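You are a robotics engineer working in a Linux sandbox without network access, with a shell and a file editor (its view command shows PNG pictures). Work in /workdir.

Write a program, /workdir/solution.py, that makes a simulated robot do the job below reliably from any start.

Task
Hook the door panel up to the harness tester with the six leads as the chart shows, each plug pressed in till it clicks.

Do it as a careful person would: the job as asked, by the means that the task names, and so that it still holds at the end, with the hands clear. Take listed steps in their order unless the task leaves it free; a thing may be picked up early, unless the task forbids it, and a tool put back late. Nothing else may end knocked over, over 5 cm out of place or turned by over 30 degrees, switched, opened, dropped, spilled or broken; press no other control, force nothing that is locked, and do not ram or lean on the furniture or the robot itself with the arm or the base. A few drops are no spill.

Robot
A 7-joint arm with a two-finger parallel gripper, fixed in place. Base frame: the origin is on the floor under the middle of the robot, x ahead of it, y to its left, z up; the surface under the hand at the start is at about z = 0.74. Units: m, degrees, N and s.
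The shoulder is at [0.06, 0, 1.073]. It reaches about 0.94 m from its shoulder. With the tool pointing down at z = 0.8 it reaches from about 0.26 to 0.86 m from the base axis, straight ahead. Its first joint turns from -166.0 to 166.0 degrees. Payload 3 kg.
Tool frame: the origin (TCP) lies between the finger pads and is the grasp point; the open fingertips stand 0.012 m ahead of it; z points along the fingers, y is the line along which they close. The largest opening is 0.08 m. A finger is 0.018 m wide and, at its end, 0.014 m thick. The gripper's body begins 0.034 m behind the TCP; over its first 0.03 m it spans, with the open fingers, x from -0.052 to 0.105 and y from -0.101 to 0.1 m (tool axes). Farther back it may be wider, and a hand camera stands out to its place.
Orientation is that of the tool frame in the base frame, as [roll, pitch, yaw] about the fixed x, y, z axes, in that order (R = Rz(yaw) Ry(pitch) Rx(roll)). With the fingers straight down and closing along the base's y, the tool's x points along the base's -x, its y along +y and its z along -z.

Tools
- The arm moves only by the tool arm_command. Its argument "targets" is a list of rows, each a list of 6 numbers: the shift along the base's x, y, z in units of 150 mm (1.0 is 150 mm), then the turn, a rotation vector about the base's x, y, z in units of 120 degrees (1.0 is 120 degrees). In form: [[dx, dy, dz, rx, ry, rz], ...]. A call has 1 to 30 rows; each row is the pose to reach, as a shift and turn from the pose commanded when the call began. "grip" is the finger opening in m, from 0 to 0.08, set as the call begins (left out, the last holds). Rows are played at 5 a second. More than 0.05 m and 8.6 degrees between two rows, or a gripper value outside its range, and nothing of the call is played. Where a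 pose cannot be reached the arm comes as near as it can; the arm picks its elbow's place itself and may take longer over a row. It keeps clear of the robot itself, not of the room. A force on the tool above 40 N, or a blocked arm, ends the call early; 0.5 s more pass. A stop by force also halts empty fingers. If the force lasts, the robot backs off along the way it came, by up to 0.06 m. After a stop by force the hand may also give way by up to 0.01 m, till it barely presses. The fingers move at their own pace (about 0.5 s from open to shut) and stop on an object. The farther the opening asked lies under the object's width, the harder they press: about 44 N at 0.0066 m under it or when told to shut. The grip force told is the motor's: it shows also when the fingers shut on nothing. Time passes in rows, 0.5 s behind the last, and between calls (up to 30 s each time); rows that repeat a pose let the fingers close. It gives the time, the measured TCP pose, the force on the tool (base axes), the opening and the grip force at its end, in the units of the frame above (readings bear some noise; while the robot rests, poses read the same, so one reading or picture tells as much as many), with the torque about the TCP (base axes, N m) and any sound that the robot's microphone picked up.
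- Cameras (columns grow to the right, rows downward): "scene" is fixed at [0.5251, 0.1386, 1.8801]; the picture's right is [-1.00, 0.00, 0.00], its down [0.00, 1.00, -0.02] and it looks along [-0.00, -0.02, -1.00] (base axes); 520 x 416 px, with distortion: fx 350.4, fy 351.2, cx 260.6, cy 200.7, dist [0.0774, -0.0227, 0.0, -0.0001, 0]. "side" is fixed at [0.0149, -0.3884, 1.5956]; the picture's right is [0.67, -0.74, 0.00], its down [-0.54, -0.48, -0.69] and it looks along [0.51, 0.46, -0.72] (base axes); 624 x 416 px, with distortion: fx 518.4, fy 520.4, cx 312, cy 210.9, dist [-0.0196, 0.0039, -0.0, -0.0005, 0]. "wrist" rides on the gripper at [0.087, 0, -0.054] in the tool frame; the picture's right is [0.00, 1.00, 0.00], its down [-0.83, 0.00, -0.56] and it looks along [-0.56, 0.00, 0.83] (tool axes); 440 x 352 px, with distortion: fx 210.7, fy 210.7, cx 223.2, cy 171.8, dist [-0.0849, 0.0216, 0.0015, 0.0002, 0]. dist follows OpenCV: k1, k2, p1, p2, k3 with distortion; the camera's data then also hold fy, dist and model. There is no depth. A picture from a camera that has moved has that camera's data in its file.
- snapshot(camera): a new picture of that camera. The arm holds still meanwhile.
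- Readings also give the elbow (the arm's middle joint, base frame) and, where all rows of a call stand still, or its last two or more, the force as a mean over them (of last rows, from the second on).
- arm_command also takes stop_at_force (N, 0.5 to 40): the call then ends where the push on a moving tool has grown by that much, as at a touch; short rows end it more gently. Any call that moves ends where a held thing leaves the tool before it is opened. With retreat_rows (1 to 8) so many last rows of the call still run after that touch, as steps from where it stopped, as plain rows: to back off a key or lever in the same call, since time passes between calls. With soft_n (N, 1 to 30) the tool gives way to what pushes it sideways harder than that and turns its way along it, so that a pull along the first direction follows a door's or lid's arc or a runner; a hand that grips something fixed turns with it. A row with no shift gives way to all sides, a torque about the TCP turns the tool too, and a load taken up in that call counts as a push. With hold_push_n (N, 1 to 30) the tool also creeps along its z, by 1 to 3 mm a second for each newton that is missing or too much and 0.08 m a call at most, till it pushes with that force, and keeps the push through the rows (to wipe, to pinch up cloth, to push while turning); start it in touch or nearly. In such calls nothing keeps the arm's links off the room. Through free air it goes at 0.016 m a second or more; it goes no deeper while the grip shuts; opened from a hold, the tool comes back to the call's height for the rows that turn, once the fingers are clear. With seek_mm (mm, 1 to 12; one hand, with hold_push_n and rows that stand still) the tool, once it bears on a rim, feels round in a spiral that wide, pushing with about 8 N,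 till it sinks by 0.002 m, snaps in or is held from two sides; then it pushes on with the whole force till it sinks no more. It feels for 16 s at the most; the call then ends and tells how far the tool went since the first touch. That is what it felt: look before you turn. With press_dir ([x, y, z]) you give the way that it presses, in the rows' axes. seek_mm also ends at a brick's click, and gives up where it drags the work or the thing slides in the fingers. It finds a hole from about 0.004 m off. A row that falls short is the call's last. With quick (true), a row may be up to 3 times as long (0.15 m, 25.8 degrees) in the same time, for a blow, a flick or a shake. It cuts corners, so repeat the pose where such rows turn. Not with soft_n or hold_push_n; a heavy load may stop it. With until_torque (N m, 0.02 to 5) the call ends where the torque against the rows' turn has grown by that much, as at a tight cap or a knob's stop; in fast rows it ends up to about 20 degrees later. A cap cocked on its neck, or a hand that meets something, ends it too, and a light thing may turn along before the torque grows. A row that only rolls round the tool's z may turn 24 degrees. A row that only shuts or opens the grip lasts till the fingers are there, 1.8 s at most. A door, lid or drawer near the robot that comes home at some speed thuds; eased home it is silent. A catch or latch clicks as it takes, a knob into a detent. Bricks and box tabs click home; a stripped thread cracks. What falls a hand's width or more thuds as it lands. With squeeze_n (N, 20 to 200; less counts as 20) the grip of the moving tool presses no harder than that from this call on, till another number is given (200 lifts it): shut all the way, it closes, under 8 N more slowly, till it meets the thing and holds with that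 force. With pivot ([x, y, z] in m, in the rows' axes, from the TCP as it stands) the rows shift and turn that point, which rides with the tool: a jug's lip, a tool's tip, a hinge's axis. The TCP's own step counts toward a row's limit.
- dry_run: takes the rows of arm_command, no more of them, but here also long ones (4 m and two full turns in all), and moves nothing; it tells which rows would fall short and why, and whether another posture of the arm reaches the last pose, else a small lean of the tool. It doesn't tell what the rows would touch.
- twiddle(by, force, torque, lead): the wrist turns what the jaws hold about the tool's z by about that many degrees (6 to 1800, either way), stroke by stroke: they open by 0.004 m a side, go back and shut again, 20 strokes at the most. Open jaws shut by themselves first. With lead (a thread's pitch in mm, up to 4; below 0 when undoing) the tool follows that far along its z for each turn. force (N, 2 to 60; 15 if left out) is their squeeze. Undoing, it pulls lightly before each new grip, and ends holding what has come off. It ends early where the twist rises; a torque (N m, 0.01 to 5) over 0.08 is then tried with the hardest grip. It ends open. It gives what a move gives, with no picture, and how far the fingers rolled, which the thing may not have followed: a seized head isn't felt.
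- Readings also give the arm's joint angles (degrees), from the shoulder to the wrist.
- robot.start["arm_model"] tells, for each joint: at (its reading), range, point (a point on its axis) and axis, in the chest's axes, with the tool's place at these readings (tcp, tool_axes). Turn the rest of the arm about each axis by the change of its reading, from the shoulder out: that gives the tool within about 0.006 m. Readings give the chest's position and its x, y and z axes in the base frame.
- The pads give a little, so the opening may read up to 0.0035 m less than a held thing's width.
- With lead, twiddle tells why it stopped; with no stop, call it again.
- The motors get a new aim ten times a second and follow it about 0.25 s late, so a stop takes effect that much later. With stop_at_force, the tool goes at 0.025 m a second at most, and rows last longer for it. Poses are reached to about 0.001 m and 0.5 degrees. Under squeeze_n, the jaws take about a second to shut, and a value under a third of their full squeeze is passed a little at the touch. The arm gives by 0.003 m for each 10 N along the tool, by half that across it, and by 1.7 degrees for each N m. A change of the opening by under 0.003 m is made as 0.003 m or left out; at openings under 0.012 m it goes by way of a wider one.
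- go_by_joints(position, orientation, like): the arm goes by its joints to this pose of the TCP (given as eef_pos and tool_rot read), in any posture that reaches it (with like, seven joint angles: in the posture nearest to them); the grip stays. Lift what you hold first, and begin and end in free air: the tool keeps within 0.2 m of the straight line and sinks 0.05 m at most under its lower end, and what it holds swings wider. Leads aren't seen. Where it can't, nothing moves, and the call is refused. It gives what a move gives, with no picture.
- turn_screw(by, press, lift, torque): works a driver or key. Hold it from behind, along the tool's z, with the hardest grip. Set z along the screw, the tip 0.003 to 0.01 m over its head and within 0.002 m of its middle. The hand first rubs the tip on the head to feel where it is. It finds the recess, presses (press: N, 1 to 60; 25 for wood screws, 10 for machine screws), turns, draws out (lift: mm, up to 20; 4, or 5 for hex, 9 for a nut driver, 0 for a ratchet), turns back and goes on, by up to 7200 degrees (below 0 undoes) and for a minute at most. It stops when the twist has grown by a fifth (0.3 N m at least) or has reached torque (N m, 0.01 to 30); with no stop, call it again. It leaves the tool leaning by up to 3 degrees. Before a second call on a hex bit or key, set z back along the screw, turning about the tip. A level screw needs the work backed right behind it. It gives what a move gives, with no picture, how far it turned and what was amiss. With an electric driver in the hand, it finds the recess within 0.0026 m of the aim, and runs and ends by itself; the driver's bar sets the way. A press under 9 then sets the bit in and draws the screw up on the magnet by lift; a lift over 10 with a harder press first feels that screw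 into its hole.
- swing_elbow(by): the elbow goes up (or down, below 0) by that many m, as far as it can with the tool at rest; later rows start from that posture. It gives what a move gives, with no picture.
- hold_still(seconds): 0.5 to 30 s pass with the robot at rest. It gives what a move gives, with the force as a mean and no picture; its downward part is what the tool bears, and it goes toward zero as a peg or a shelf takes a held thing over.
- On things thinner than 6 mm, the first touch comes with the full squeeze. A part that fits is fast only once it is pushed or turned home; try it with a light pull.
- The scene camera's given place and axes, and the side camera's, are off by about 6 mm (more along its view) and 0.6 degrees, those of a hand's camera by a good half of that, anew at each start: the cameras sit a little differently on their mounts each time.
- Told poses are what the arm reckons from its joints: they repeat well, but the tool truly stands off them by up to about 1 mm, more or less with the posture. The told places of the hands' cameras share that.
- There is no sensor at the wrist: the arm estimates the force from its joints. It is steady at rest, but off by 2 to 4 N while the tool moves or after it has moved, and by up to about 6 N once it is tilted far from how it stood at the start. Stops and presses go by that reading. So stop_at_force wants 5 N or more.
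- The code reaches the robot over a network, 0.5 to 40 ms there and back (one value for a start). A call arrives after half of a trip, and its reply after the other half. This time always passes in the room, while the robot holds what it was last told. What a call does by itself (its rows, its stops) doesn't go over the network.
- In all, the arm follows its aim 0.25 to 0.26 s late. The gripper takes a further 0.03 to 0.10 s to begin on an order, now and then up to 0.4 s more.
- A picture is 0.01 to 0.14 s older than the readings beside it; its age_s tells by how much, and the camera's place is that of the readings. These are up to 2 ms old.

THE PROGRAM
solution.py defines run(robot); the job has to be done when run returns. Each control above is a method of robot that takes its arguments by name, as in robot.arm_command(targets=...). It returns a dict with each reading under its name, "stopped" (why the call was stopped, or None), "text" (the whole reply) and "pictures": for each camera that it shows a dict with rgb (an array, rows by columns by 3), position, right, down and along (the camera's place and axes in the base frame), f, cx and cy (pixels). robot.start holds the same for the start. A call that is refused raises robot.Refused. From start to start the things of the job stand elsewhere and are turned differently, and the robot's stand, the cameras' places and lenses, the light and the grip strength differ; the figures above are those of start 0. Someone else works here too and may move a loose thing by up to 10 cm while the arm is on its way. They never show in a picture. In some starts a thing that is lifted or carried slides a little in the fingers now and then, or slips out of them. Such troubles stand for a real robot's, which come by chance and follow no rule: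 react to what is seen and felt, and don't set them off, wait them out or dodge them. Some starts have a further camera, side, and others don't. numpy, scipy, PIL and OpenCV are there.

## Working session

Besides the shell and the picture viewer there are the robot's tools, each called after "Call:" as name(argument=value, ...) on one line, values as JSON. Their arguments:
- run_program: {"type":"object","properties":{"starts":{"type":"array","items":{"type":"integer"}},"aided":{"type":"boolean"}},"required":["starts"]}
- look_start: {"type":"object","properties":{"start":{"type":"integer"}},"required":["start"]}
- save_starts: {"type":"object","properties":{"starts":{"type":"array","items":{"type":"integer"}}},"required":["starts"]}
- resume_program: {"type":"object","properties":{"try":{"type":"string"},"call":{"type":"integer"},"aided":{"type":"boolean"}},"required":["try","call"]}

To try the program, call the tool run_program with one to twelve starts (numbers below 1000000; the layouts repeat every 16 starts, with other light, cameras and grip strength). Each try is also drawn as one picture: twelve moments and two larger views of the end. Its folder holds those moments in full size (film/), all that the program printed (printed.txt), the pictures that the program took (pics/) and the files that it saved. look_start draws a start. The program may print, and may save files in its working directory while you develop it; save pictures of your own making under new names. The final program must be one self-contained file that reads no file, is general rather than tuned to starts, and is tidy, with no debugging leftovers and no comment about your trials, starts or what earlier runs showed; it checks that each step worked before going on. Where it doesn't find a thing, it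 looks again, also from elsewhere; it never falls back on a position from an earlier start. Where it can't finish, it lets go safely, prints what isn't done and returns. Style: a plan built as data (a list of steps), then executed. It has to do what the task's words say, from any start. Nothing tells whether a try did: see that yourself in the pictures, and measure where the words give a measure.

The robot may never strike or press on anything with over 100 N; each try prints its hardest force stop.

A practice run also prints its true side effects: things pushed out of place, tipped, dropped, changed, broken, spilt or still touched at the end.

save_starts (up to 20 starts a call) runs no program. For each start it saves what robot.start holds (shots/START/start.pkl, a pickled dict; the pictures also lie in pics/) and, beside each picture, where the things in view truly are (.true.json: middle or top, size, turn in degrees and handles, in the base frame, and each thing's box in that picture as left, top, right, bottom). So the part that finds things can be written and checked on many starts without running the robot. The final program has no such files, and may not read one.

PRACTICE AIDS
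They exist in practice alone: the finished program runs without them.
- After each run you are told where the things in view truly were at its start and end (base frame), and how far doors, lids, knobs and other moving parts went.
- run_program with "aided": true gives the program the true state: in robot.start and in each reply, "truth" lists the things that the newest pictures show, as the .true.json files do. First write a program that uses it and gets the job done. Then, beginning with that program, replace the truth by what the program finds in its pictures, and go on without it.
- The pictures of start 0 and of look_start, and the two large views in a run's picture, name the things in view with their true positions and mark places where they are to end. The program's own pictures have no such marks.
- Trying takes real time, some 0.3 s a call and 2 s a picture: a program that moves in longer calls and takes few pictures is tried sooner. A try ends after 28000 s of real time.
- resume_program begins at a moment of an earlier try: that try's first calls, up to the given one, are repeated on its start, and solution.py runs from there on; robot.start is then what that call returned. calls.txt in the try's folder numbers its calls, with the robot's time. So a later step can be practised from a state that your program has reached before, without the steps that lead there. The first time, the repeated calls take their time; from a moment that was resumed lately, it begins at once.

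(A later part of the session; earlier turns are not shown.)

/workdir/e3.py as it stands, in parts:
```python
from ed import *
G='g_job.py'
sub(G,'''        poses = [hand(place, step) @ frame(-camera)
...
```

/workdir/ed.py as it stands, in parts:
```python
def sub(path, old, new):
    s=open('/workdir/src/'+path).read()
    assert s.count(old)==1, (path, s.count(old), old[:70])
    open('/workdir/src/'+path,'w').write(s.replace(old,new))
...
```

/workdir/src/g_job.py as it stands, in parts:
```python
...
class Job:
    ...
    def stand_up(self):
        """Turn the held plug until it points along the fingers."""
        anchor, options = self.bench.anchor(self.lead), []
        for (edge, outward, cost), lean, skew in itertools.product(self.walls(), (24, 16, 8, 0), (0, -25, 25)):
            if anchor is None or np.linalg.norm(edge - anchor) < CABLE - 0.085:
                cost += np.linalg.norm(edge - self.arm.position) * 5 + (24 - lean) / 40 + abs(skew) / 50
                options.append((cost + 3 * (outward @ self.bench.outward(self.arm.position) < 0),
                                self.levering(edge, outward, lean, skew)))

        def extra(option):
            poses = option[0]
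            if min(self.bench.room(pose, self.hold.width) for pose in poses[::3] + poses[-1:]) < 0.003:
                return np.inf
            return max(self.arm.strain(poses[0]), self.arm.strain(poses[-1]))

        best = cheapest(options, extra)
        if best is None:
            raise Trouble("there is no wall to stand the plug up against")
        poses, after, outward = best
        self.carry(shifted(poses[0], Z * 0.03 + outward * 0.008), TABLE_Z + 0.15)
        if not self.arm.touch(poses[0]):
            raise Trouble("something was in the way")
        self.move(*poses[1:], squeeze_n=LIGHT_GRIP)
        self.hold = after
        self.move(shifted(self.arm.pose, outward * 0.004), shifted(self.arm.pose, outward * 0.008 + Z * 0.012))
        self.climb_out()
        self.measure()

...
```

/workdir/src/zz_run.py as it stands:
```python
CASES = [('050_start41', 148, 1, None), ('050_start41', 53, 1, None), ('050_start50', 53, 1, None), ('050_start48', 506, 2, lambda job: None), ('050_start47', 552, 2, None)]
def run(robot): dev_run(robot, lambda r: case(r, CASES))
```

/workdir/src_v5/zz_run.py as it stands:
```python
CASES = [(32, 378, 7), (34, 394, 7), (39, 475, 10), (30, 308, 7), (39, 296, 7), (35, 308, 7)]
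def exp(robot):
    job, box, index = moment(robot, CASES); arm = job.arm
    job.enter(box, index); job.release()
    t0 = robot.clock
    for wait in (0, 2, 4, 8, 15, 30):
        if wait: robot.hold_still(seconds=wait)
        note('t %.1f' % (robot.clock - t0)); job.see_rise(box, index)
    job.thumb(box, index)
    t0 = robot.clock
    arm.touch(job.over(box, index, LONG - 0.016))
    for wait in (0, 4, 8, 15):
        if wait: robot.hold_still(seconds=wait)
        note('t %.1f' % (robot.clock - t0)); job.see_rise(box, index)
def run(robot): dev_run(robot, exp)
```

```bash
cd /workdir; cat src/h_plan.py src/b_arm.py src/z_dev.py
```

```text
# ---------------------------------------------------------------- the plan

Step = collections.namedtuple("Step", "name action arguments tries")
PATIENCE = 3600                     # s; after this a step that fails is not begun again


def plugging_steps(job):
    """A step for each empty socket. Inner and short leads go first, and each lead's outer socket,
    so that a loose end never has to lie across plugs that are in."""
    leads = []
    for colour, tester_socket, panel_socket in job.wiring:
        ends = sorted([(job.bench.panel, panel_socket), (job.bench.tester, tester_socket)],
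                      key=lambda end: -abs(end[1] - 2.5))
        leads.append((abs(ends[0][1] - 2.5), abs(tester_socket - panel_socket), colour, ends))
    return [Step(f"{colour} lead into {box.name} socket {index + 1}", job.plug_in, (colour, box, index), 8)
            for _, _, colour, ends in sorted(leads, key=lambda lead: lead[:2])
            for box, index in ends if (box, index) not in job.bench.seated]


def succeeds(job, name, action, *arguments):
    try:
        action(*arguments)
    except (Trouble, job.robot.Refused, ValueError, cv2.error) as trouble:
        print(f"{name}: {trouble}")
        return False
    return True


def execute(job, plan):
    """Do the steps in turn; one that fails is begun afresh with an empty hand."""
    for step in plan:
        job.tried = []
        for job.attempt in range(step.tries):
            if succeeds(job, step.name, step.action, *step.arguments):
                break
            succeeds(job, "get the hand clear", job.recover)
            if job.arm.state["clock"] > PATIENCE:
                return


def run(robot):
    job = Job(robot)
    execute(job, [Step("survey the bench", job.survey, (), 3)])
    if job.bench:
        execute(job, [Step("look for the leads", job.scan_table, (), 2)])
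        for _ in range(3):
            if plugging_steps(job):
                execute(job, plugging_steps(job) + [Step("check the sockets", job.inspect, (), 2)])
    execute(job, [Step("park the hand", job.park, (), 2)])
    undone = [step.name for step in plugging_steps(job)] if job.bench else ["all of the job"]
    print("Not done: " + "; ".join(undone) if undone else "All twelve plugs have clicked home.")


# ---------------------------------------------------------------- the arm

class Arm:
    """Moves the tool and keeps the newest readings."""

    def __init__(self, robot):
        self.robot, self.state = robot, robot.start
        self.model = robot.start["arm_model"]
        self.chest = frame(robot.start["chest position"], np.array(robot.start["chest axes"]).T)
        self.correction = np.eye(4)
        self.clicked, self.pops = False, 0                      # plugs heard going home and coming out
        self.told_mount = inverse(self.pose) @ Picture(robot.start["pictures"]["wrist"]).told

    @property
    def pose(self):
        rotation = Rotation.from_euler("xyz", self.state["tool_rot"], degrees=True)
        return frame(self.state["eef_pos"], rotation.as_matrix())

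    @property
    def position(self):
        return self.pose[:3, 3]

    @property
    def opening(self):
        return self.state["opening"]

    @property
    def slipped(self):
        """Whether the last move ended because something slid out of the fingers."""
        return "left the tool" in str(self.state.get("stopped"))

    def snap(self, camera="wrist"):
        data = self.robot.snapshot(camera=camera)["pictures"][camera]
        return Picture(data, self.correction if camera == "wrist" else np.eye(4))

    def viewpoint(self, target, distance, facing, tilt):
        """The tool pose that has the target in the clear part of the hand's picture."""
        camera = hand((0, 0, 0), facing, tilt) @ self.told_mount
        return hand(target - apply(camera, unit(Z - 0.2 * Y) * distance), facing, tilt)

    def forward(self, joints):
        """The tool pose at these joint angles, and its Jacobian."""
        pose, axes, points = self.chest, [], []
        for axis, point, change in zip(self.model["axis"], self.model["point"],
                                       joints - np.array(self.model["at"])):
            axes.append(pose[:3, :3] @ axis)
            points.append(apply(pose, point))
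            spin = cv2.Rodrigues(np.radians(change) * np.array(axis))[0]
            pose = pose @ frame(point - spin @ point, spin)
        pose = pose @ frame(self.model["tcp"], np.array(self.model["tool_axes"]).T)
        return pose, np.vstack([np.cross(axes, pose[:3, 3] - np.array(points)).T, np.transpose(axes)])

    def posture(self, pose):
        """Joint angles for a pose with the elbow up, or None where there are none."""
        azimuth, facing, _ = self.parts(pose)
        joints = np.array([azimuth, 20, 0, 115, 0, 45, azimuth - facing])
        for _ in range(30):
            now, jacobian = self.forward(joints)
            error = np.r_[pose[:3, 3] - now[:3, 3],
                          cv2.Rodrigues(pose[:3, :3] @ now[:3, :3].T)[0].ravel()]
            if np.abs(error).max() < 1e-3:
                low, high = np.array(self.model["range"]).T
                return joints if np.all((joints > low + 4) & (joints < high - 4)) else None
            scaled = jacobian * [1, 1, 0.5, 1, 0.5, 1, 1]
            step = scaled.T @ np.linalg.solve(scaled @ scaled.T + 1e-4 * np.eye(6), error)
            step = np.degrees(step) * [1, 1, 0.5, 1, 0.5, 1, 1]
            joints = joints + step * min(1.0, 20 / np.abs(step).max())
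        return None

    def strain(self, pose):
        """How awkward a pose is for the arm: 0 is easy, infinite is out of reach."""
        joints = self.posture(pose)
        if joints is None:
            return np.inf
        excess = [abs(joints[4]) - 50, abs(joints[6] + 45) - 140, 40 - joints[3], joints[3] - 148, 20 - joints[5]]
        return np.maximum(excess, 0) @ (1, 1, 1, 2.5, 2.5) / 30

    def at_height(self, pose, z):
        """The pose at another height, drawn in where the arm is too short for it."""
        pose = shifted(pose, Z * (z - pose[2, 3]))
        arm = apply(pose, Z * -0.21) - apply(self.chest, self.model["point"][1])
        level = arm * (1, 1, 0)
        return shifted(pose, -unit(level) * max(np.linalg.norm(level) - np.sqrt(0.775 ** 2 - 1.2 * arm[2] ** 2), 0))

    @staticmethod
    def parts(pose):
        """A pose's azimuth, its facing within the wrist's range, and its lean."""
        azimuth = heading(pose[:3, 3])
        upright = Rotation.from_matrix(pose[:3, :3] @ DOWN)
        _, _, z, w = upright.as_quat()
        facing = wrap(2 * np.degrees(np.arctan2(z, w)), azimuth - 135)
        lean = (Rotation.from_matrix(turn(Z, -facing)) * upright).as_rotvec(degrees=True)
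        return azimuth, facing, lean

    def line(self, start, goal, step=0.04):
        """Poses from start to goal that turn the way the wrist can."""
        (_, facing0, lean0), (_, facing1, lean1) = self.parts(start), self.parts(goal)
        swing = np.hypot(facing1 - facing0, np.linalg.norm(lean1 - lean0))
        count = int(max(np.linalg.norm(goal[:3, 3] - start[:3, 3]) / step, swing / 7.5)) + 1
        return [frame(start[:3, 3] + share * (goal[:3, 3] - start[:3, 3]),
                      turn(Z, facing0 + share * (facing1 - facing0))
                      @ turn(lean0 + share * (lean1 - lean0), 1.0) @ DOWN)
                for share in np.arange(1, count + 1) / count]

    def across(self, start, goal, z, step):
        """Poses from above start to above goal at this height, all within reach."""
        first = self.at_height(start, z)
        return [first] + [self.at_height(pose, z) for pose in self.line(first, self.at_height(goal, z), step)]

    def play(self, poses, **options):
        """Run through the poses; returns why the arm stopped early, or None."""
        while poses:
            start, rows = self.pose, []
            for pose in poses[:30]:
                spin = Rotation.from_matrix(pose[:3, :3] @ start[:3, :3].T).as_rotvec(degrees=True)
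                if np.linalg.norm(spin) > 165 and rows:
                    break
                rows.append([*((pose[:3, 3] - start[:3, 3]) / 0.15).tolist(), *(spin / 120).tolist()])
            self.state = self.robot.arm_command(targets=rows, **options)
            self.clicked |= any(word in str(self.state.get("heard")) for word in ("snap", "click"))
            self.pops += str(self.state.get("heard")).count("pop")
            poses = poses[len(rows):]
            if self.state["stopped"]:
                return self.state["stopped"]
            if poses and np.linalg.norm(self.position - start[:3, 3] - np.array(rows[-1][:3]) * 0.15) > 0.006:
                return "fell short"
        return None

    def go(self, *goals, step=0.04, **options):
        poses, start = [], self.pose
        for goal in goals:
            poses += self.line(start, goal, step)
            start = goal
        return self.play(poses, **options)

    def touch(self, *goals, step=0.04, force=10):
        """A slow move that ends at a touch; returns whether it arrived."""
        self.go(*goals, step=step, stop_at_force=force)
        return np.linalg.norm(self.position - goals[-1][:3, 3]) < 0.004

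    def press(self, force, rows=5, **options):
        """Push straight down from where the tool stands."""
        self.play([self.pose] * rows, hold_push_n=force, press_dir=[0, 0, -1], **options)

    def ease(self):
        """Take the load off a tool that presses down or pulls up."""
        push = self.state["contact_force"][2]
        if abs(push) > 5:
            self.play([shifted(self.pose, Z * 0.0003 * push)] * 2)

    @property
    def twisted(self):
        """Whether the shoulder has wandered off its plain posture."""
        return abs(self.state["joint angles"][2]) > 25

    def untwist(self, pose):
        """Take up the plain posture at a pose high in free air."""
        self.state = self.robot.go_by_joints(
            position=pose[:3, 3].tolist(), like=self.posture(pose).tolist(),
            orientation=Rotation.from_matrix(pose[:3, :3]).as_euler("xyz", degrees=True).tolist())


# ======== dev tail ========
import pickle, time, traceback
LOG = []
class Jpeg:
    def __init__(s, rgb): s.buf = cv2.imencode('.jpg', rgb, [cv2.IMWRITE_JPEG_QUALITY, 97, cv2.IMWRITE_JPEG_SAMPLING_FACTOR, cv2.IMWRITE_JPEG_SAMPLING_FACTOR_444])[1]
    def __reduce__(s): return eval, ("__import__('cv2').imdecode(__import__('numpy').frombuffer(b, 'uint8'), 1)", {'b': s.buf.tobytes()})
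class Spy:
    def __init__(s, robot): s._r = robot; s.start = robot.start; s.n = 0; s.truth = None; s.job = None; s.clock = 0; s.Refused = robot.Refused
    def __getattr__(s, name):
        f = getattr(s._r, name)
        def call(**kw):
            r = f(**kw); s.n += 1; s.clock = r.get('clock', s.clock)
            if r.get('truth'): s.truth = r['truth']
            stack = [x.name for x in traceback.extract_stack()[:-1] if x.name not in ('call', 'wrapped', 'go', 'play', 'move', 'snap', 'view', 'run', '_run', 'execute', '<module>', '_run_code', '_run_module_as_main', 'plug_in', 'succeeds', 'dev_run', 'press')][-3:]
            if name in ('arm_command', 'swing_elbow', 'go_by_joints'):
                F = np.linalg.norm(r['contact_force'])
                LOG.append(dict(kind='move', n=s.n, name=name, kw={k: v for k, v in kw.items() if k != 'targets'}, rows=len(kw.get('targets', [])), stack=stack, r={k: v for k, v in r.items() if k not in ('pictures', 'truth', 'text')}))
                if r['stopped'] or r.get('heard') or F > 9 or name == 'go_by_joints':
                    note('   call', s.n, '/'.join(stack), 'F', np.round(r['contact_force']).astype(int).tolist(), (r['stopped'] or '')[:70], r.get('heard', ''), np.round(np.array(r.get('the tool went since the first touch', [])) * 1000, 1).tolist())
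            if name == 'snapshot':
                a = s.job.arm
                p = dict(r['pictures'][kw['camera']]); p['rgb'] = Jpeg(np.asarray(p['rgb'], np.uint8))
                LOG.append(dict(kind='pic', n=s.n, cam=kw['camera'], pic=p, truth=r.get('truth'), pose=a.pose, opening=a.state['opening'], stack=stack))
            return r
        return call
def note(*a):
    with open('notes.txt', 'a') as f: f.write(' '.join(str(x) for x in a) + '\n')
def print(*a): note('!!', *a)
def wrap_method(name, after, before=None):
    f = getattr(Job, name)
    def wrapped(self, *a, **k):
        if before: before(self, *a, **k)
        try: r = f(self, *a, **k)
        except (Trouble, self.robot.Refused): raise
        except Exception as e:
            note('!!!! BUG', traceback.format_exc()[-900:]); raise Trouble('bug')
        if after: after(self, r, *a, **k)
        return r
    setattr(Job, name, wrapped)
def true_hold(job, colour):
    for t in job.robot.truth or []:
        if t['name'] == colour + ' plug':
            c = apply(inverse(job.arm.pose), t['centre'])
            if np.linalg.norm(c) < 0.035: return c, t.get('tilt')
_fit_hold = fit_hold
FITS = []
def fit_hold(*a):
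    r = _fit_hold(*a); FITS.append((r[0], r[1], a[4])); return r
def after_measure(job, pic, *a, **k):
    h = job.hold; c = apply(h.pose, Z * 0.005); ax = job.arm.pose[:3, :3] @ h.pose[:3, 2]; m, f, g = FITS[-1]
    LOG.append(dict(kind='hold', n=job.robot.n, hold=(h.middle, h.angle, h.wide), guess=(g.middle, g.angle, g.wide), colour=job.lead))
    t = true_hold(job, job.lead)
    note('  hold@%d' % job.robot.n, '%s %.0f w%d ov%d' % (np.round(f.middle * 1000, 1).tolist(), f.angle, f.wide, f.overlap), 'guess %s %.0f' % (np.round(g.middle[[0, 2]] * 1000).tolist(), g.angle), 'match %.2f' % m, 'used' if h is f else 'KEPT',
         '| err %s tilt %.0f true %s' % (np.round((c - t[0]) * 1000, 1).tolist(), angle_between(ax, -Z), t[1]) if t else '')
wrap_method('measure', after_measure)
def after_grasp(job, r, plugs, *a, **k):
    LOG.append(dict(kind='plugs', n=job.robot.n, plugs=plugs, chosen=r and r[3], pose=r and r[0]))
    if r is None: return note('  no grasp', [np.round((inverse(job.bench.top) @ p)[:3, 3], 3).tolist() for p in plugs])
    pose, hold, opening, plug = r; P = inverse(job.bench.top) @ plug
    c = apply(plug, Z * 0.005); err = [c - t['centre'] for t in job.robot.truth or [] if t['name'].endswith('plug') and np.linalg.norm(c - t['centre']) < 0.02]
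    note('  grasp@%d' % job.robot.n, 'plug', np.round(P[:3, 3], 3).tolist(), 'r %.2f' % np.linalg.norm(plug[:2, 3]), 'head %.0f pitch %.0f xup %.2f' % (heading(P[:3, 2]), 90 - angle_between(plug[:3, 2], Z), abs(plug[2, 0])), '| ang %d w%d' % (hold.angle, hold.wide), 'lean %.0f open %.0f' % (angle_between(pose[:3, 2], -Z), opening * 1000), 'of', len(plugs), 'err', np.round(np.array(err[:1]) * 1000, 1).tolist())
wrap_method('best_grasp', after_grasp)
def dump_state(job, tag):
    b = job.bench
    LOG.append(dict(kind='state', n=job.robot.n, tag=tag, seated={(k[0].name, k[1]): v for k, v in b.seated.items()}, last_seen=dict(job.last_seen), litter={k: np.float16(v) for k, v in b.litter.items()}, places=[x.place.copy() for x in b.boxes]))
def before_plug(job, colour, box, index):
    dump_state(job, (colour, box.name, index))
    note('==', colour, box.name, index + 1, 'call', job.robot.n, 't %.0f' % job.robot.clock, 'q', np.round(job.arm.state['joint angles']).astype(int).tolist())
wrap_method('plug_in', None, before_plug)
wrap_method('recover', None)
wrap_method('inspect', None)
wrap_method('put_down', lambda job, r: note('  put down at', np.round(apply(inverse(job.bench.top), job.last_seen[job.lead])[:2], 2).tolist(), 'call', job.robot.n))
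wrap_method('pinch', lambda job, r, *a: note('  pinched', np.round(job.hold.middle, 3).tolist(), 'opening', job.arm.opening, 'call', job.robot.n))
def true_z(job, box, index):
    return [round((t['centre'][2] - (0.809 if box.name == 'tester' else 0.783)) * 1000) for t in job.robot.truth or [] if t['name'].endswith('plug') and np.linalg.norm(np.array(t['centre']) - box.sockets[index]) < 0.025]
_fit_rise = fit_rise
def fit_rise(picture, seat, colour, balance, wide):
    r = _fit_rise(picture, seat, colour, balance, wide); FITS.append(r); LOG.append(dict(kind='rise', seat=seat, colour=colour, wide=wide, fit=r)); return r
wrap_method('see_rise', lambda job, r, box, index: note('  looks@%d' % job.robot.n, r is not None and r < PROUD, 'match %.2f rise %.1f' % (FITS[-1][0], FITS[-1][1] * 1000), 'true', true_z(job, box, index)))
wrap_method('feel_rise', lambda job, r, box, index: note('  felt@%d' % job.robot.n, r if r is None else round(r * 1000, 1)))
wrap_method('aim', lambda job, r, box, index: r[1] is None or note('  cable@%d' % job.robot.n, '%.0f' % wrap(heading(r[1]) - box.away)))
wrap_method('sweep', lambda job, r, box, *a: note('  swept@%d' % job.robot.n, '%.0f' % wrap(heading(r) - box.away)))
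wrap_method('draw_out', lambda job, r, box, index: note('  drawn out@%d' % job.robot.n))
BENCH0 = []
wrap_method('survey', lambda job, r: BENCH0.extend([job.bench.tester.place.copy(), job.bench.panel.place.copy(), job.bench.chart]))
wrap_method('scan_table', lambda job, r: note({k: np.round(apply(inverse(job.bench.top), v)[:2], 2).tolist() for k, v in job.last_seen.items()}))
def finish(job):
    b = job.bench
    pickle.dump(dict(log=LOG, corr=job.arm.correction, balance=job.balance, wiring=job.wiring, bench=BENCH0, faces=b and [x.face for x in b.boxes]), open('log.pkl', 'wb'))
def restore(job, rundir, call):
    D = pickle.load(open('/workdir/runs/%s/log.pkl' % rundir, 'rb'))
    job.arm.correction, job.balance, job.wiring = D['corr'], D['balance'], D['wiring']
    BENCH0.extend(D['bench'])
    b = job.bench = Bench(Box('tester', *D['bench'][0]), Box('panel', *D['bench'][1]), D['bench'][2])
    e = [e for e in D['log'] if e['kind'] == 'state' and e['n'] <= call][-1]
    for box, face, place in zip(b.boxes, D['faces'], e['places']): box.face, box.place = face, place
    b.seated = {(getattr(b, k[0]), k[1]): v for k, v in e['seated'].items()}
    job.last_seen = dict(e['last_seen']); b.litter = {k: np.float32(v) for k, v in e['litter'].items()}
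    job.robot.n = call
_run, _init = run, Job.__init__
def init(self, robot): _init(self, robot); robot.job = self
Job.__init__ = init
def dev_run(robot, body):
    spy = Spy(robot); t0 = time.process_time()
    try: body(spy)
    except Exception: note('!!!!', traceback.format_exc()[-1200:])
    job = spy.job
    try:
        for cam in robot.start['pictures']: job.arm.snap(cam)
    finally:
        note('END seated', len(job.bench.seated) if job.bench else 0, 't %.0f' % spy.clock, 'cpu %.0f' % (time.process_time() - t0))
        finish(job)
def resumed(robot, rundir, call):
    st = dict(robot.start)
    if 'wrist' not in st.get('pictures', {}): st['pictures'] = robot._r.snapshot(camera='wrist')['pictures']
    if 'arm_model' not in st:
        import os
        n = int(rundir.split('start')[1]); n = n if os.path.exists('/workdir/shots/%d' % n) else n % 16
        st['arm_model'] = pickle.load(open('/workdir/shots/%d/start.pkl' % n, 'rb'))['arm_model']
    robot.start = st
    job = Job(robot); restore(job, rundir, call)
    return job
wrap_method('lay_anew', lambda job, r, *a: note('  laid anew@%d' % job.robot.n))
wrap_method('shed', lambda job, r, *a: note('  shed@%d' % job.robot.n))
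def case(robot, cases):
    for rundir, call, count, prepare in cases:
        clock = [float(l.split()[1]) for l in open('/workdir/runs/%s/calls.txt' % rundir) if l.split()[0] == str(call)][0]
        if abs(clock - robot.start['clock']) < 0.11: break
    else: raise Exception('no case')
    job = resumed(robot, rundir, call)
    adj = pickle.load(open('/workdir/v/adj.pkl', 'rb')).get('runs/' + rundir)
    if adj:
        job.arm.correction = adj[0]
        for box, place in zip(job.bench.boxes, adj[1]): box.place[2] = place[2]
        BENCH0[:2] = [b.place.copy() for b in job.bench.boxes]
    if prepare: prepare(job)
    execute(job, plugging_steps(job)[:count])
```

```bash
cd /workdir; python - <<'E'
from ed import *
sub('g_job.py', """                cost += np.linalg.norm(edge - self.arm.position) * 5 + (24 - lean) / 40 + abs(skew) / 50
""", """                cost += (np.linalg.norm(edge - self.arm.position) * 5 + (24 - lean) / 40 + abs(skew) / 50
                         + max(abs(self.hold.angle) - lean - 75, 0) / 10)
""")
E
echo 'def run(robot): dev_run(robot, _run)' > src/zz_run.py; ./build.sh; rm -rf src_v7; cp -r src src_v7; wc -l solution.py; df -h /workdir | tail -1; du -sh runs
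```

```text
2047 solution.py
/dev/vda        252G  3.7G   78G   5% /
1.3G	runs
```

Call:
run_program(starts=[52,53,54,55,56,57,58,59,60,61,62,63])

```text
start 52: the program ran to its end; ended at 1127 s after 528 calls; force stops 0; side effects: none; picture: runs/054_start52/film.png
truly, at the start (base frame, m): red lead middle [-0.06, 0.713, 0.743]; red plug middle [0.037, 0.659, 0.747], turned 24.0 degrees; red plug middle [0.05, 0.697, 0.747], turned 151.0 degrees; green lead middle [0.053, 0.704, 0.748]; green plug middle [0.077, 0.596, 0.747], turned -72.0 degrees; green plug middle [0.114, 0.611, 0.747], turned 128.0 degrees; white lead middle [0.069, 0.8, 0.743]; white plug middle [0.173, 0.758, 0.747], turned -119.0 degrees; white plug middle [0.181, 0.797, 0.747], turned 64.0 degrees; yellow lead middle [0.515, 0.184, 0.743]; yellow plug middle [0.445, 0.271, 0.747], turned -41.0 degrees; yellow plug middle [0.48, 0.29, 0.747], turned -100.0 degrees; orange lead middle [0.65, 0.281, 0.743]; orange plug middle [0.544, 0.319, 0.747], turned -10.0 degrees; orange plug middle [0.564, 0.353, 0.747], turned -68.0 degrees; blue lead middle [0.75, 0.435, 0.743]
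truly, at the end (base frame, m): red lead middle [0.225, 0.647, 0.827]; red plug middle [0.213, 0.594, 0.783], turned 45.0 degrees; red plug middle [0.311, 0.642, 0.809], turned 39.0 degrees; green lead middle [0.435, 0.434, 0.806]; green plug middle [0.417, 0.402, 0.783], turned 47.0 degrees; green plug middle [0.419, 0.512, 0.809], turned -140.0 degrees; white lead middle [0.375, 0.526, 0.829]; white plug middle [0.376, 0.44, 0.783], turned 49.0 degrees; white plug middle [0.347, 0.599, 0.809], turned 39.0 degrees; yellow lead middle [0.275, 0.581, 0.832]; yellow plug middle [0.295, 0.517, 0.783], turned 48.0 degrees; yellow plug middle [0.275, 0.685, 0.809], turned -139.0 degrees; orange lead middle [0.375, 0.48, 0.819]; orange plug middle [0.455, 0.47, 0.809], turned -141.0 degrees; orange plug middle [0.335, 0.479, 0.783], turned 46.0 degrees; blue lead middle [0.351, 0.59, 0.825]

start 53: the program ran to its end; ended at 1982 s after 958 calls; force stops 2, the hardest at 42 N; side effects: none; picture: runs/054_start53/film.png
truly, at the start (base frame, m): red lead middle [0.035, 0.616, 0.743]; red plug middle [0.09, 0.519, 0.747], turned -106.0 degrees; red plug middle [0.121, 0.545, 0.747], turned -11.0 degrees; green lead middle [0.109, 0.666, 0.743]; green plug middle [0.159, 0.565, 0.747], turned -127.0 degrees; green plug middle [0.191, 0.589, 0.747], turned -12.0 degrees; white lead middle [0.205, 0.75, 0.743]; white plug middle [0.225, 0.639, 0.747], turned -143.0 degrees; white plug middle [0.262, 0.653, 0.747], turned -28.0 degrees; yellow lead middle [0.604, 0.086, 0.743]; yellow plug middle [0.548, 0.183, 0.747], turned -50.0 degrees; yellow plug middle [0.586, 0.197, 0.747], turned -108.0 degrees; orange lead middle [0.669, 0.209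, 0.743]; orange plug middle [0.578, 0.274, 0.747], turned -26.0 degrees; orange plug middle [0.606, 0.302, 0.747], turned -84.0 degrees; blue lead middle [0.757, 0.364, 0.743]
truly, at the end (base frame, m): red lead middle [0.39, 0.608, 0.833]; red plug middle [0.344, 0.534, 0.809], turned 49.0 degrees; red plug middle [0.396, 0.647, 0.749], turned -5.0 degrees; green lead middle [0.494, 0.355, 0.802]; green plug middle [0.472, 0.424, 0.809], turned 51.0 degrees; green plug middle [0.477, 0.328, 0.783], turned 49.0 degrees; white lead middle [0.431, 0.444, 0.825]; white plug middle [0.436, 0.366, 0.783], turned 49.0 degrees; white plug middle [0.387, 0.497, 0.809], turned 49.0 degrees; yellow lead middle [0.313, 0.483, 0.81]; yellow plug middle [0.354, 0.443, 0.783], turned 48.0 degrees; yellow plug middle [0.302, 0.57, 0.809], turned -128.0 degrees; orange lead middle [0.446, 0.4, 0.805]; orange plug middle [0.515, 0.388, 0.809], turned -133.0 degrees; orange plug middle [0.395, 0.404, 0.783], turned 45.0 degrees; blue lead middle [0.377, 0.501, 0.826]

start 54: the program ran to its end; ended at 1029 s after 475 calls; force stops 2, the hardest at 40 N; side effects: none; picture: runs/054_start54/film.png
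truly, at the start (base frame, m): red lead middle [0.045, 0.597, 0.744]; red plug middle [0.054, 0.485, 0.748], turned -73.0 degrees; red plug middle [0.098, 0.497, 0.748], turned -73.0 degrees; green lead middle [0.065, 0.584, 0.745]; green plug middle [0.162, 0.523, 0.747], turned -167.0 degrees; green plug middle [0.172, 0.564, 0.747], turned -57.0 degrees; white lead middle [0.318, 0.695, 0.743]; white plug middle [0.4, 0.619, 0.747], turned -106.0 degrees; white plug middle [0.422, 0.653, 0.747], turned 9.0 degrees; yellow lead middle [0.476, -0.031, 0.743]; yellow plug middle [0.434, 0.073, 0.747], turned -41.0 degrees; yellow plug middle [0.473, 0.081, 0.747], turned 15.0 degrees; orange lead middle [0.604, 0.092, 0.743]; orange plug middle [0.501, 0.136, 0.747], turned -13.0 degrees; orange plug middle [0.523, 0.169, 0.747], turned -71.0 degrees; blue lead middle [0.681, 0.154, 0.743]
truly, at the end (base frame, m): red lead middle [0.267, 0.479, 0.825]; red plug middle [0.247, 0.441, 0.783], turned 44.0 degrees; red plug middle [0.358, 0.447, 0.809], turned 45.0 degrees; green lead middle [0.48, 0.266, 0.798]; green plug middle [0.45, 0.247, 0.783], turned 46.0 degrees; green plug middle [0.48, 0.331, 0.809], turned -134.0 degrees; white lead middle [0.422, 0.329, 0.797]; white plug middle [0.399, 0.408, 0.809], turned 46.0 degrees; white plug middle [0.409, 0.286, 0.783], turned 48.0 degrees; yellow lead middle [0.348, 0.387, 0.823]; yellow plug middle [0.318, 0.485, 0.809], turned -133.0 degrees; yellow plug middle [0.328, 0.363, 0.783], turned 46.0 degrees; orange lead middle [0.446, 0.301, 0.801]; orange plug middle [0.369, 0.325, 0.783], turned 46.0 degrees; orange plug middle [0.52, 0.293, 0.809], turned -133.0 degrees; blue lead middle [0.338, 0.406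, 0.828]

start 55: the program ran to its end; ended at 1188 s after 551 calls; force stops 3, the hardest at 43 N; side effects: none; picture: runs/054_start55/film.png
truly, at the start (base frame, m): red lead middle [0.064, 0.615, 0.743]; red plug middle [0.168, 0.572, 0.747], turned 132.0 degrees; red plug middle [0.176, 0.612, 0.747], turned -143.0 degrees; green lead middle [0.192, 0.619, 0.743]; green plug middle [0.196, 0.508, 0.747], turned 80.0 degrees; green plug middle [0.227, 0.534, 0.747], turned -162.0 degrees; white lead middle [0.212, 0.743, 0.743]; white plug middle [0.283, 0.656, 0.747], turned -114.0 degrees; white plug middle [0.309, 0.687, 0.747], turned 1.0 degrees; yellow lead middle [0.635, 0.056, 0.744]; yellow plug middle [0.567, 0.145, 0.747], turned 40.0 degrees; yellow plug middle [0.592, 0.158, 0.747], turned -39.0 degrees; orange lead middle [0.615, 0.128, 0.743]; orange plug middle [0.543, 0.215, 0.747], turned 111.0 degrees; orange plug middle [0.578, 0.233, 0.747], turned 155.0 degrees; blue lead middle [0.818, 0.302, 0.743]
truly, at the end (base frame, m): red lead middle [0.309, 0.54, 0.84]; red plug middle [0.286, 0.482, 0.783], turned 48.0 degrees; red plug middle [0.409, 0.527, 0.809], turned 42.0 degrees; green lead middle [0.513, 0.353, 0.821]; green plug middle [0.501, 0.304, 0.783], turned 51.0 degrees; green plug middle [0.527, 0.407, 0.809], turned 45.0 degrees; white lead middle [0.471, 0.428, 0.817]; white plug middle [0.458, 0.34, 0.783], turned 53.0 degrees; white plug middle [0.448, 0.487, 0.809], turned 45.0 degrees; yellow lead middle [0.396, 0.499, 0.833]; yellow plug middle [0.37, 0.567, 0.809], turned -137.0 degrees; yellow plug middle [0.372, 0.411, 0.783], turned -129.0 degrees; orange lead middle [0.471,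 0.375, 0.817]; orange plug middle [0.566, 0.367, 0.809], turned -136.0 degrees; orange plug middle [0.415, 0.375, 0.783], turned 50.0 degrees; blue lead middle [0.425, 0.487, 0.824]

start 56: the program ran to its end; ended at 987 s after 462 calls; force stops 1, the hardest at 40 N; side effects: none; picture: runs/054_start56/film.png
truly, at the start (base frame, m): red lead middle [-0.047, 0.591, 0.743]; red plug middle [0.019, 0.495, 0.747], turned 161.0 degrees; red plug middle [0.039, 0.53, 0.747], turned -40.0 degrees; green lead middle [0.037, 0.647, 0.743]; green plug middle [0.115, 0.569, 0.747], turned -44.0 degrees; green plug middle [0.139, 0.597, 0.747], turned 144.0 degrees; white lead middle [0.128, 0.749, 0.743]; white plug middle [0.214, 0.678, 0.747], turned -103.0 degrees; white plug middle [0.234, 0.713, 0.747], turned 12.0 degrees; yellow lead middle [0.518, 0.042, 0.743]; yellow plug middle [0.417, 0.091, 0.747], turned -16.0 degrees; yellow plug middle [0.441, 0.123, 0.747], turned -74.0 degrees; orange lead middle [0.546, 0.165, 0.743]; orange plug middle [0.449, 0.223, 0.747], turned -21.0 degrees; orange plug middle [0.476, 0.253, 0.747], turned -79.0 degrees; blue lead middle [0.63, 0.235, 0.743]
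truly, at the end (base frame, m): red lead middle [0.224, 0.519, 0.823]; red plug middle [0.307, 0.503, 0.809], turned -137.0 degrees; red plug middle [0.195, 0.478, 0.783], turned 44.0 degrees; green lead middle [0.444, 0.305, 0.819]; green plug middle [0.391, 0.278, 0.783], turned 45.0 degrees; green plug middle [0.426, 0.385, 0.809], turned -134.0 degrees; white lead middle [0.365, 0.377, 0.794]; white plug middle [0.352, 0.318, 0.783], turned 45.0 degrees; white plug middle [0.347, 0.463, 0.809], turned -135.0 degrees; yellow lead middle [0.3, 0.442, 0.844]; yellow plug middle [0.268, 0.543, 0.809], turned -134.0 degrees; yellow plug middle [0.273, 0.398, 0.783], turned 44.0 degrees; orange lead middle [0.385, 0.334, 0.823]; orange plug middle [0.313, 0.358, 0.783], turned -136.0 degrees; orange plug middle [0.466, 0.345, 0.809], turned -135.0 degrees; blue lead middle [0.324, 0.47, 0.833]

start 57: the program ran to its end; ended at 995 s after 450 calls; force stops 0; side effects: none; picture: runs/054_start57/film.png
truly, at the start (base frame, m): red lead middle [0.312, 0.49, 0.743]; red plug middle [0.296, 0.372, 0.747], turned 113.0 degrees; red plug middle [0.345, 0.389, 0.747], turned -75.0 degrees; green lead middle [0.403, 0.473, 0.743]; green plug middle [0.415, 0.364, 0.747], turned -155.0 degrees; green plug middle [0.453, 0.371, 0.747], turned 8.0 degrees; white lead middle [0.586, 0.43, 0.743]; white plug middle [0.627, 0.325, 0.747], turned -132.0 degrees; white plug middle [0.661, 0.346, 0.747], turned -17.0 degrees; yellow lead middle [0.299, -0.223, 0.743]; yellow plug middle [0.299, -0.11, 0.747], turned -80.0 degrees; yellow plug middle [0.338, -0.118, 0.747], turned -138.0 degrees; orange lead middle [0.469, -0.258, 0.743]; orange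 plug middle [0.423, -0.155, 0.747], turned -56.0 degrees; orange plug middle [0.462, -0.146, 0.747], turned -114.0 degrees; blue lead middle [0.586, -0.275, 0.743]
truly, at the end (base frame, m): red lead middle [0.484, 0.271, 0.83]; red plug middle [0.437, 0.252, 0.783], turned -3.0 degrees; red plug middle [0.538, 0.19, 0.809], turned -5.0 degrees; green lead middle [0.475, -0.026, 0.798]; green plug middle [0.426, -0.028, 0.783], turned -2.0 degrees; green plug middle [0.529, 0.023, 0.809], turned 177.0 degrees; white lead middle [0.482, 0.064, 0.795]; white plug middle [0.535, 0.135, 0.809], turned -3.0 degrees; white plug middle [0.428, 0.028, 0.783], turned 0.0 degrees; yellow lead middle [0.478, 0.168, 0.813]; yellow plug middle [0.433, 0.141, 0.783], turned 178.0 degrees; yellow plug middle [0.541, 0.246, 0.809], turned 178.0 degrees; orange lead middle [0.459, 0.042, 0.81]; orange plug middle [0.526, -0.033, 0.809], turned 176.0 degrees; orange plug middle [0.431, 0.085, 0.783], turned 178.0 degrees; blue lead middle [0.45, 0.097, 0.818]

start 58: the program ran to its end; ended at 1396 s after 707 calls; force stops 9, the hardest at 45 N; side effects: none; picture: runs/054_start58/film.png
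truly, at the start (base frame, m): red lead middle [0.503, 0.445, 0.743]; red plug middle [0.527, 0.335, 0.747], turned -123.0 degrees; red plug middle [0.564, 0.351, 0.747], turned -28.0 degrees; green lead middle [0.632, 0.469, 0.744]; green plug middle [0.613, 0.349, 0.747], turned 99.0 degrees; green plug middle [0.656, 0.37, 0.748], turned -99.0 degrees; white lead middle [0.688, 0.402, 0.743]; white plug middle [0.687, 0.291, 0.747], turned -89.0 degrees; white plug middle [0.728, 0.296, 0.747], turned -87.0 degrees; yellow lead middle [0.502, -0.318, 0.744]; yellow plug middle [0.464, -0.211, 0.747], turned 64.0 degrees; yellow plug middle [0.504, -0.208, 0.747], turned -75.0 degrees; orange lead middle [0.541, -0.339, 0.744]; orange plug middle [0.556, -0.227, 0.747], turned 119.0 degrees; orange plug middle [0.594, -0.24, 0.747], turned 166.0 degrees; blue lead middle [0.828, -0.219, 0.743]
truly, at the end (base frame, m): red lead middle [0.595, 0.118, 0.821]; red plug middle [0.668, 0.13, 0.809], turned 178.0 degrees; red plug middle [0.57, 0.173, 0.783], turned -5.0 degrees; green lead middle [0.609, -0.102, 0.805]; green plug middle [0.547, -0.105, 0.783], turned -6.0 degrees; green plug middle [0.668, -0.038, 0.809], turned 180.0 degrees; white lead middle [0.624, -0.016, 0.816]; white plug middle [0.552, -0.049, 0.783], turned -3.0 degrees; white plug middle [0.668, 0.074, 0.809], turned -1.0 degrees; yellow lead middle [0.592, 0.13, 0.819]; yellow plug middle [0.561, 0.062, 0.783], turned 175.0 degrees; yellow plug middle [0.668, 0.186, 0.809], turned -178.0 degrees; orange lead middle [0.631, -0.042, 0.843]; orange plug middle [0.556, 0.007, 0.783], turned 174.0 degrees; orange plug middle [0.667, -0.094, 0.809], turned -178.0 degrees; blue lead middle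 [0.652, 0.09, 0.829]

start 59: the program ran to its end; ended at 1374 s after 673 calls; force stops 4, the hardest at 41 N; side effects: none; picture: runs/054_start59/film.png
truly, at the start (base frame, m): red lead middle [0.17, 0.69, 0.743]; red plug middle [0.197, 0.582, 0.747], turned -122.0 degrees; red plug middle [0.234, 0.599, 0.747], turned -26.0 degrees; green lead middle [0.228, 0.722, 0.743]; green plug middle [0.285, 0.625, 0.747], turned -123.0 degrees; green plug middle [0.315, 0.651, 0.747], turned -8.0 degrees; white lead middle [0.328, 0.796, 0.743]; white plug middle [0.422, 0.735, 0.747], turned -96.0 degrees; white plug middle [0.437, 0.772, 0.747], turned 19.0 degrees; yellow lead middle [0.685, 0.121, 0.743]; yellow plug middle [0.598, 0.192, 0.747], turned -30.0 degrees; yellow plug middle [0.629, 0.218, 0.747], turned -88.0 degrees; orange lead middle [0.759, 0.134, 0.743]; orange plug middle [0.692, 0.223, 0.747], turned -43.0 degrees; orange plug middle [0.727, 0.241, 0.747], turned -101.0 degrees; blue lead middle [0.866, 0.247, 0.743]
truly, at the end (base frame, m): red lead middle [0.396, 0.491, 0.836]; red plug middle [0.481, 0.513, 0.809], turned -126.0 degrees; red plug middle [0.371, 0.489, 0.783], turned 44.0 degrees; green lead middle [0.632, 0.328, 0.814]; green plug middle [0.568, 0.29, 0.783], turned -135.0 degrees; green plug middle [0.615, 0.411, 0.809], turned 54.0 degrees; white lead middle [0.555, 0.396, 0.816]; white plug middle [0.529, 0.33, 0.783], turned 47.0 degrees; white plug middle [0.525, 0.479, 0.809], turned 53.0 degrees; yellow lead middle [0.467, 0.495, 0.838]; yellow plug middle [0.436, 0.546, 0.809], turned -129.0 degrees; yellow plug middle [0.45, 0.409, 0.783], turned -136.0 degrees; orange lead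 middle [0.565, 0.381, 0.808]; orange plug middle [0.659, 0.377, 0.809], turned -128.0 degrees; orange plug middle [0.489, 0.37, 0.783], turned 45.0 degrees; blue lead middle [0.491, 0.471, 0.834]

start 60: the program ran to its end; ended at 1032 s after 497 calls; force stops 0; side effects: none; picture: runs/054_start60/film.png
truly, at the start (base frame, m): red lead middle [0.674, -0.088, 0.743]; red plug middle [0.61, -0.179, 0.747], turned -171.0 degrees; red plug middle [0.646, -0.196, 0.747], turned -76.0 degrees; green lead middle [0.749, -0.172, 0.743]; green plug middle [0.661, -0.242, 0.747], turned 155.0 degrees; green plug middle [0.691, -0.268, 0.747], turned -90.0 degrees; white lead middle [0.869, -0.273, 0.743]; white plug middle [0.802, -0.363, 0.747], turned 170.0 degrees; white plug middle [0.838, -0.381, 0.747], turned -75.0 degrees; yellow lead middle [0.192, -0.614, 0.743]; yellow plug middle [0.199, -0.502, 0.747], turned -83.0 degrees; yellow plug middle [0.237, -0.512, 0.747], turned -142.0 degrees; orange lead middle [0.252, -0.723, 0.743]; orange plug middle [0.298, -0.621, 0.747], turned -105.0 degrees; orange plug middle [0.331, -0.644, 0.747], turned -163.0 degrees; blue lead middle [0.318, -0.75, 0.743]
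truly, at the end (base frame, m): red lead middle [0.51, -0.376, 0.828]; red plug middle [0.564, -0.31, 0.783], turned -46.0 degrees; red plug middle [0.567, -0.415, 0.809], turned -47.0 degrees; green lead middle [0.38, -0.53, 0.799]; green plug middle [0.358, -0.5, 0.783], turned -47.0 degrees; green plug middle [0.447, -0.532, 0.81], turned 134.0 degrees; white lead middle [0.48, -0.493, 0.82]; white plug middle [0.399, -0.462, 0.783], turned -46.0 degrees; white plug middle [0.527, -0.454, 0.809], turned 135.0 degrees; yellow lead middle [0.53, -0.363, 0.82]; yellow plug middle [0.482, -0.386, 0.783], turned -47.0 degrees; yellow plug middle [0.608, -0.377, 0.809], turned 136.0 degrees; orange lead middle [0.447, -0.508, 0.836]; orange plug middle [0.441, -0.424, 0.783], turned 132.0 degrees; orange plug middle [0.407, -0.571, 0.809], turned 134.0 degrees; blue lead middle [0.538, -0.434, 0.824]

start 61: the program ran to its end; ended at 1126 s after 550 calls; force stops 0; side effects: none; picture: runs/054_start61/film.png
truly, at the start (base frame, m): red lead middle [0.028, 0.609, 0.743]; red plug middle [0.12, 0.546, 0.747], turned -80.0 degrees; red plug middle [0.136, 0.582, 0.747], turned 15.0 degrees; green lead middle [0.169, 0.741, 0.743]; green plug middle [0.172, 0.629, 0.747], turned 87.0 degrees; green plug middle [0.211, 0.637, 0.747], turned 82.0 degrees; white lead middle [0.15, 0.754, 0.745]; white plug middle [0.257, 0.713, 0.748], turned -10.0 degrees; white plug middle [0.262, 0.76, 0.748], turned -11.0 degrees; yellow lead middle [0.558, 0.084, 0.743]; yellow plug middle [0.47, 0.155, 0.747], turned -29.0 degrees; yellow plug middle [0.5, 0.181, 0.747], turned -87.0 degrees; orange lead middle [0.607, 0.19, 0.743]; orange plug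 middle [0.527, 0.269, 0.747], turned -35.0 degrees; orange plug middle [0.56, 0.292, 0.747], turned -93.0 degrees; blue lead middle [0.747, 0.253, 0.743]
truly, at the end (base frame, m): red lead middle [0.277, 0.581, 0.83]; red plug middle [0.252, 0.529, 0.783], turned 44.0 degrees; red plug middle [0.371, 0.555, 0.809], turned 41.0 degrees; green lead middle [0.494, 0.377, 0.819]; green plug middle [0.483, 0.43, 0.809], turned -136.0 degrees; green plug middle [0.453, 0.334, 0.783], turned 48.0 degrees; white lead middle [0.422, 0.429, 0.794]; white plug middle [0.413, 0.373, 0.783], turned 48.0 degrees; white plug middle [0.408, 0.513, 0.809], turned -138.0 degrees; yellow lead middle [0.307, 0.513, 0.827]; yellow plug middle [0.332, 0.451, 0.783], turned 46.0 degrees; yellow plug middle [0.334, 0.596, 0.809], turned -138.0 degrees; orange lead middle [0.455, 0.417, 0.842]; orange plug middle [0.372, 0.411, 0.783], turned -134.0 degrees; orange plug middle [0.521, 0.388, 0.809], turned -139.0 degrees; blue lead middle [0.397, 0.492, 0.833]

start 62: the program ran to its end; ended at 1110 s after 523 calls; force stops 0; side effects: none; picture: runs/054_start62/film.png
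truly, at the start (base frame, m): red lead middle [-0.038, 0.591, 0.745]; red plug middle [0.047, 0.517, 0.747], turned -122.0 degrees; red plug middle [0.066, 0.552, 0.747], turned 180.0 degrees; green lead middle [0.032, 0.618, 0.744]; green plug middle [0.134, 0.574, 0.747], turned 13.0 degrees; green plug middle [0.145, 0.612, 0.747], turned 120.0 degrees; white lead middle [0.116, 0.744, 0.743]; white plug middle [0.211, 0.685, 0.747], turned -95.0 degrees; white plug middle [0.226, 0.722, 0.747], turned 20.0 degrees; yellow lead middle [0.498, 0.088, 0.743]; yellow plug middle [0.445, 0.187, 0.747], turned -52.0 degrees; yellow plug middle [0.483, 0.199, 0.747], turned -110.0 degrees; orange lead middle [0.657, 0.238, 0.743]; orange plug middle [0.546, 0.245, 0.747], turned -16.0 degrees; orange plug middle [0.555, 0.284, 0.747], turned 171.0 degrees; blue lead middle [0.709, 0.306, 0.743]
truly, at the end (base frame, m): red lead middle [0.205, 0.565, 0.827]; red plug middle [0.207, 0.518, 0.783], turned 40.0 degrees; red plug middle [0.296, 0.554, 0.809], turned 41.0 degrees; green lead middle [0.415, 0.352, 0.797]; green plug middle [0.39, 0.307, 0.783], turned 41.0 degrees; green plug middle [0.408, 0.429, 0.809], turned -138.0 degrees; white lead middle [0.366, 0.425, 0.824]; white plug middle [0.354, 0.35, 0.783], turned 43.0 degrees; white plug middle [0.333, 0.512, 0.809], turned 42.0 degrees; yellow lead middle [0.28, 0.489, 0.817]; yellow plug middle [0.28, 0.434, 0.783], turned -138.0 degrees; yellow plug middle [0.259, 0.595, 0.809], turned -137.0 degrees; orange lead middle [0.372, 0.398, 0.805]; orange plug middle [0.446, 0.387, 0.809], turned -138.0 degrees; orange plug middle [0.316, 0.392, 0.783], turned 41.0 degrees; blue lead middle [0.321,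 0.516, 0.826]

start 63: the program ran to its end; ended at 965 s after 447 calls; force stops 0; side effects: none; picture: runs/054_start63/film.png
truly, at the start (base frame, m): red lead middle [0.027, 0.578, 0.744]; red plug middle [0.103, 0.496, 0.747], turned -133.0 degrees; red plug middle [0.127, 0.528, 0.747], turned -60.0 degrees; green lead middle [0.1, 0.546, 0.743]; green plug middle [0.172, 0.46, 0.747], turned 156.0 degrees; green plug middle [0.198, 0.49, 0.747], turned 133.0 degrees; white lead middle [0.233, 0.765, 0.743]; white plug middle [0.23, 0.653, 0.747], turned -155.0 degrees; white plug middle [0.27, 0.659, 0.747], turned -40.0 degrees; yellow lead middle [0.554, 0.02, 0.743]; yellow plug middle [0.467, 0.09, 0.747], turned -29.0 degrees; yellow plug middle [0.497, 0.116, 0.747], turned -87.0 degrees; orange lead middle [0.664, 0.158, 0.743]; orange plug middle [0.566, 0.214, 0.747], turned -20.0 degrees; orange plug middle [0.592, 0.245, 0.747], turned -78.0 degrees; blue lead middle [0.747, 0.193, 0.743]
truly, at the end (base frame, m): red lead middle [0.285, 0.506, 0.815]; red plug middle [0.274, 0.448, 0.783], turned 49.0 degrees; red plug middle [0.367, 0.502, 0.809], turned 45.0 degrees; green lead middle [0.505, 0.308, 0.804]; green plug middle [0.491, 0.271, 0.783], turned 51.0 degrees; green plug middle [0.489, 0.387, 0.809], turned -132.0 degrees; white lead middle [0.444, 0.372, 0.802]; white plug middle [0.447, 0.307, 0.783], turned 52.0 degrees; white plug middle [0.408, 0.464, 0.809], turned -132.0 degrees; yellow lead middle [0.317, 0.434, 0.83]; yellow plug middle [0.361, 0.377, 0.783], turned -129.0 degrees; yellow plug middle [0.326, 0.541, 0.809], turned -132.0 degrees; orange lead middle [0.448, 0.346, 0.818];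 orange plug middle [0.53, 0.349, 0.809], turned -134.0 degrees; orange plug middle [0.404, 0.342, 0.783], turned 51.0 degrees; blue lead middle [0.42, 0.419, 0.827]
```

```bash
cd /workdir; for n in 52 53 54 55 56 57 58 59 60 61 62 63; do echo "#### $n"; grep -E '^(!!|END)' runs/054_start$n/notes.txt | cut -c1-170; done
```

```text
#### 52
!! white lead into tester socket 3: something was in the way
!! white lead into tester socket 3: something was in the way
!! white lead into tester socket 3: the plug has to be laid elsewhere first
!! green lead into panel socket 6: held like this, the plug cannot go into its socket
!! yellow lead into tester socket 1: something was in the way
!! All twelve plugs have clicked home.
END seated 12 t 1127 cpu 49
#### 53
!! the tester has been shifted by 0.002 m
!! the tester has been shifted by 0.002 m
!! the panel has been shifted by 0.113 m
!! yellow lead into panel socket 3: the plug did not go into its socket
!! the panel has been shifted by 0.112 m
!! yellow lead into panel socket 3: the plug has turned in the fingers
!!!! BUG Traceback (most recent call last):
!! while putting the lead down: bug
!! yellow lead into panel socket 3: the fingers stand at 0.0213 m: the plug is askew or has slipped out
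!! yellow lead into panel socket 3: the fingers stand at 0.0222 m: the plug is askew or has slipped out
!! yellow lead into panel socket 3: the fingers stand at 0.0218 m: the plug is askew or has slipped out
!! the red plug has come out of panel socket 1
!! red lead into panel socket 1: the plug has to be laid elsewhere first
!! while putting the lead down: the hand is caught in the leads
!! the tester has been shifted by 0.013 m
!! the panel has been shifted by 0.002 m
!! red lead into panel socket 1: the arm stopped: stopped in row 3: the force on the tool passed its limit at 42 N (the readings are from after the stop); the commanded p
!! while putting the lead down: the arm stopped: fell short
!! the tester has been shifted by 0.023 m
!! the panel has been shifted by 0.002 m
!! the red plug has come out of tester socket 2
!! red lead into tester socket 2: the plug has to be laid elsewhere first
!! the panel has been shifted by 0.015 m
!! the red plug has come out of panel socket 1
!! Not done: red lead into panel socket 1
END seated 11 t 1982 cpu 91
#### 54
!! All twelve plugs have clicked home.
END seated 12 t 1028 cpu 49
#### 55
!! white lead into tester socket 3: the plug did not go into its socket
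!! All twelve plugs have clicked home.
END seated 12 t 1188 cpu 49
#### 56
!! All twelve plugs have clicked home.
END seated 12 t 987 cpu 46
#### 57
!! All twelve plugs have clicked home.
END seated 12 t 995 cpu 47
#### 58
!! blue lead into panel socket 2: the plug has to be laid elsewhere first
!! green lead into tester socket 5: the arm stopped: stopped in row 4: the held thing left the tool; the commanded pose is now the measured one
!! the blue plug has come out of panel socket 2
!! the panel has been shifted by 0.001 m
!! All twelve plugs have clicked home.
END seated 12 t 1396 cpu 58
#### 59
!! white lead into panel socket 5: the fingers stand at 0.0000 m: the plug is askew or has slipped out
!! blue lead into tester socket 4: held like this, the plug cannot go into its socket
!! blue lead into tester socket 4: the fingers stand at 0.0225 m: the plug is askew or has slipped out
!! yellow lead into panel socket 3: the fingers stand at 0.0000 m: the plug is askew or has slipped out
!! All twelve plugs have clicked home.
END seated 12 t 1374 cpu 50
#### 60
!! green lead into tester socket 5: something was in the way
!! All twelve plugs have clicked home.
END seated 12 t 1032 cpu 47
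#### 61
!! blue lead into panel socket 2: the plug is no longer where it lay
!! blue lead into panel socket 2: held like this, the plug cannot go into its socket
!! red lead into tester socket 2: something was in the way
!! get the hand clear: the hand is caught in the leads
!! All twelve plugs have clicked home.
END seated 12 t 1126 cpu 49
#### 62
!! white lead into tester socket 3: something was in the way
!! white lead into tester socket 3: something was in the way
!! white lead into tester socket 3: the plug has to be laid elsewhere first
!! orange lead into tester socket 6: the arm stopped: stopped in row 4: the held thing left the tool; the commanded pose is now the measured one
!! All twelve plugs have clicked home.
END seated 12 t 1110 cpu 51
#### 63
!! All twelve plugs have clicked home.
END seated 12 t 965 cpu 42
```

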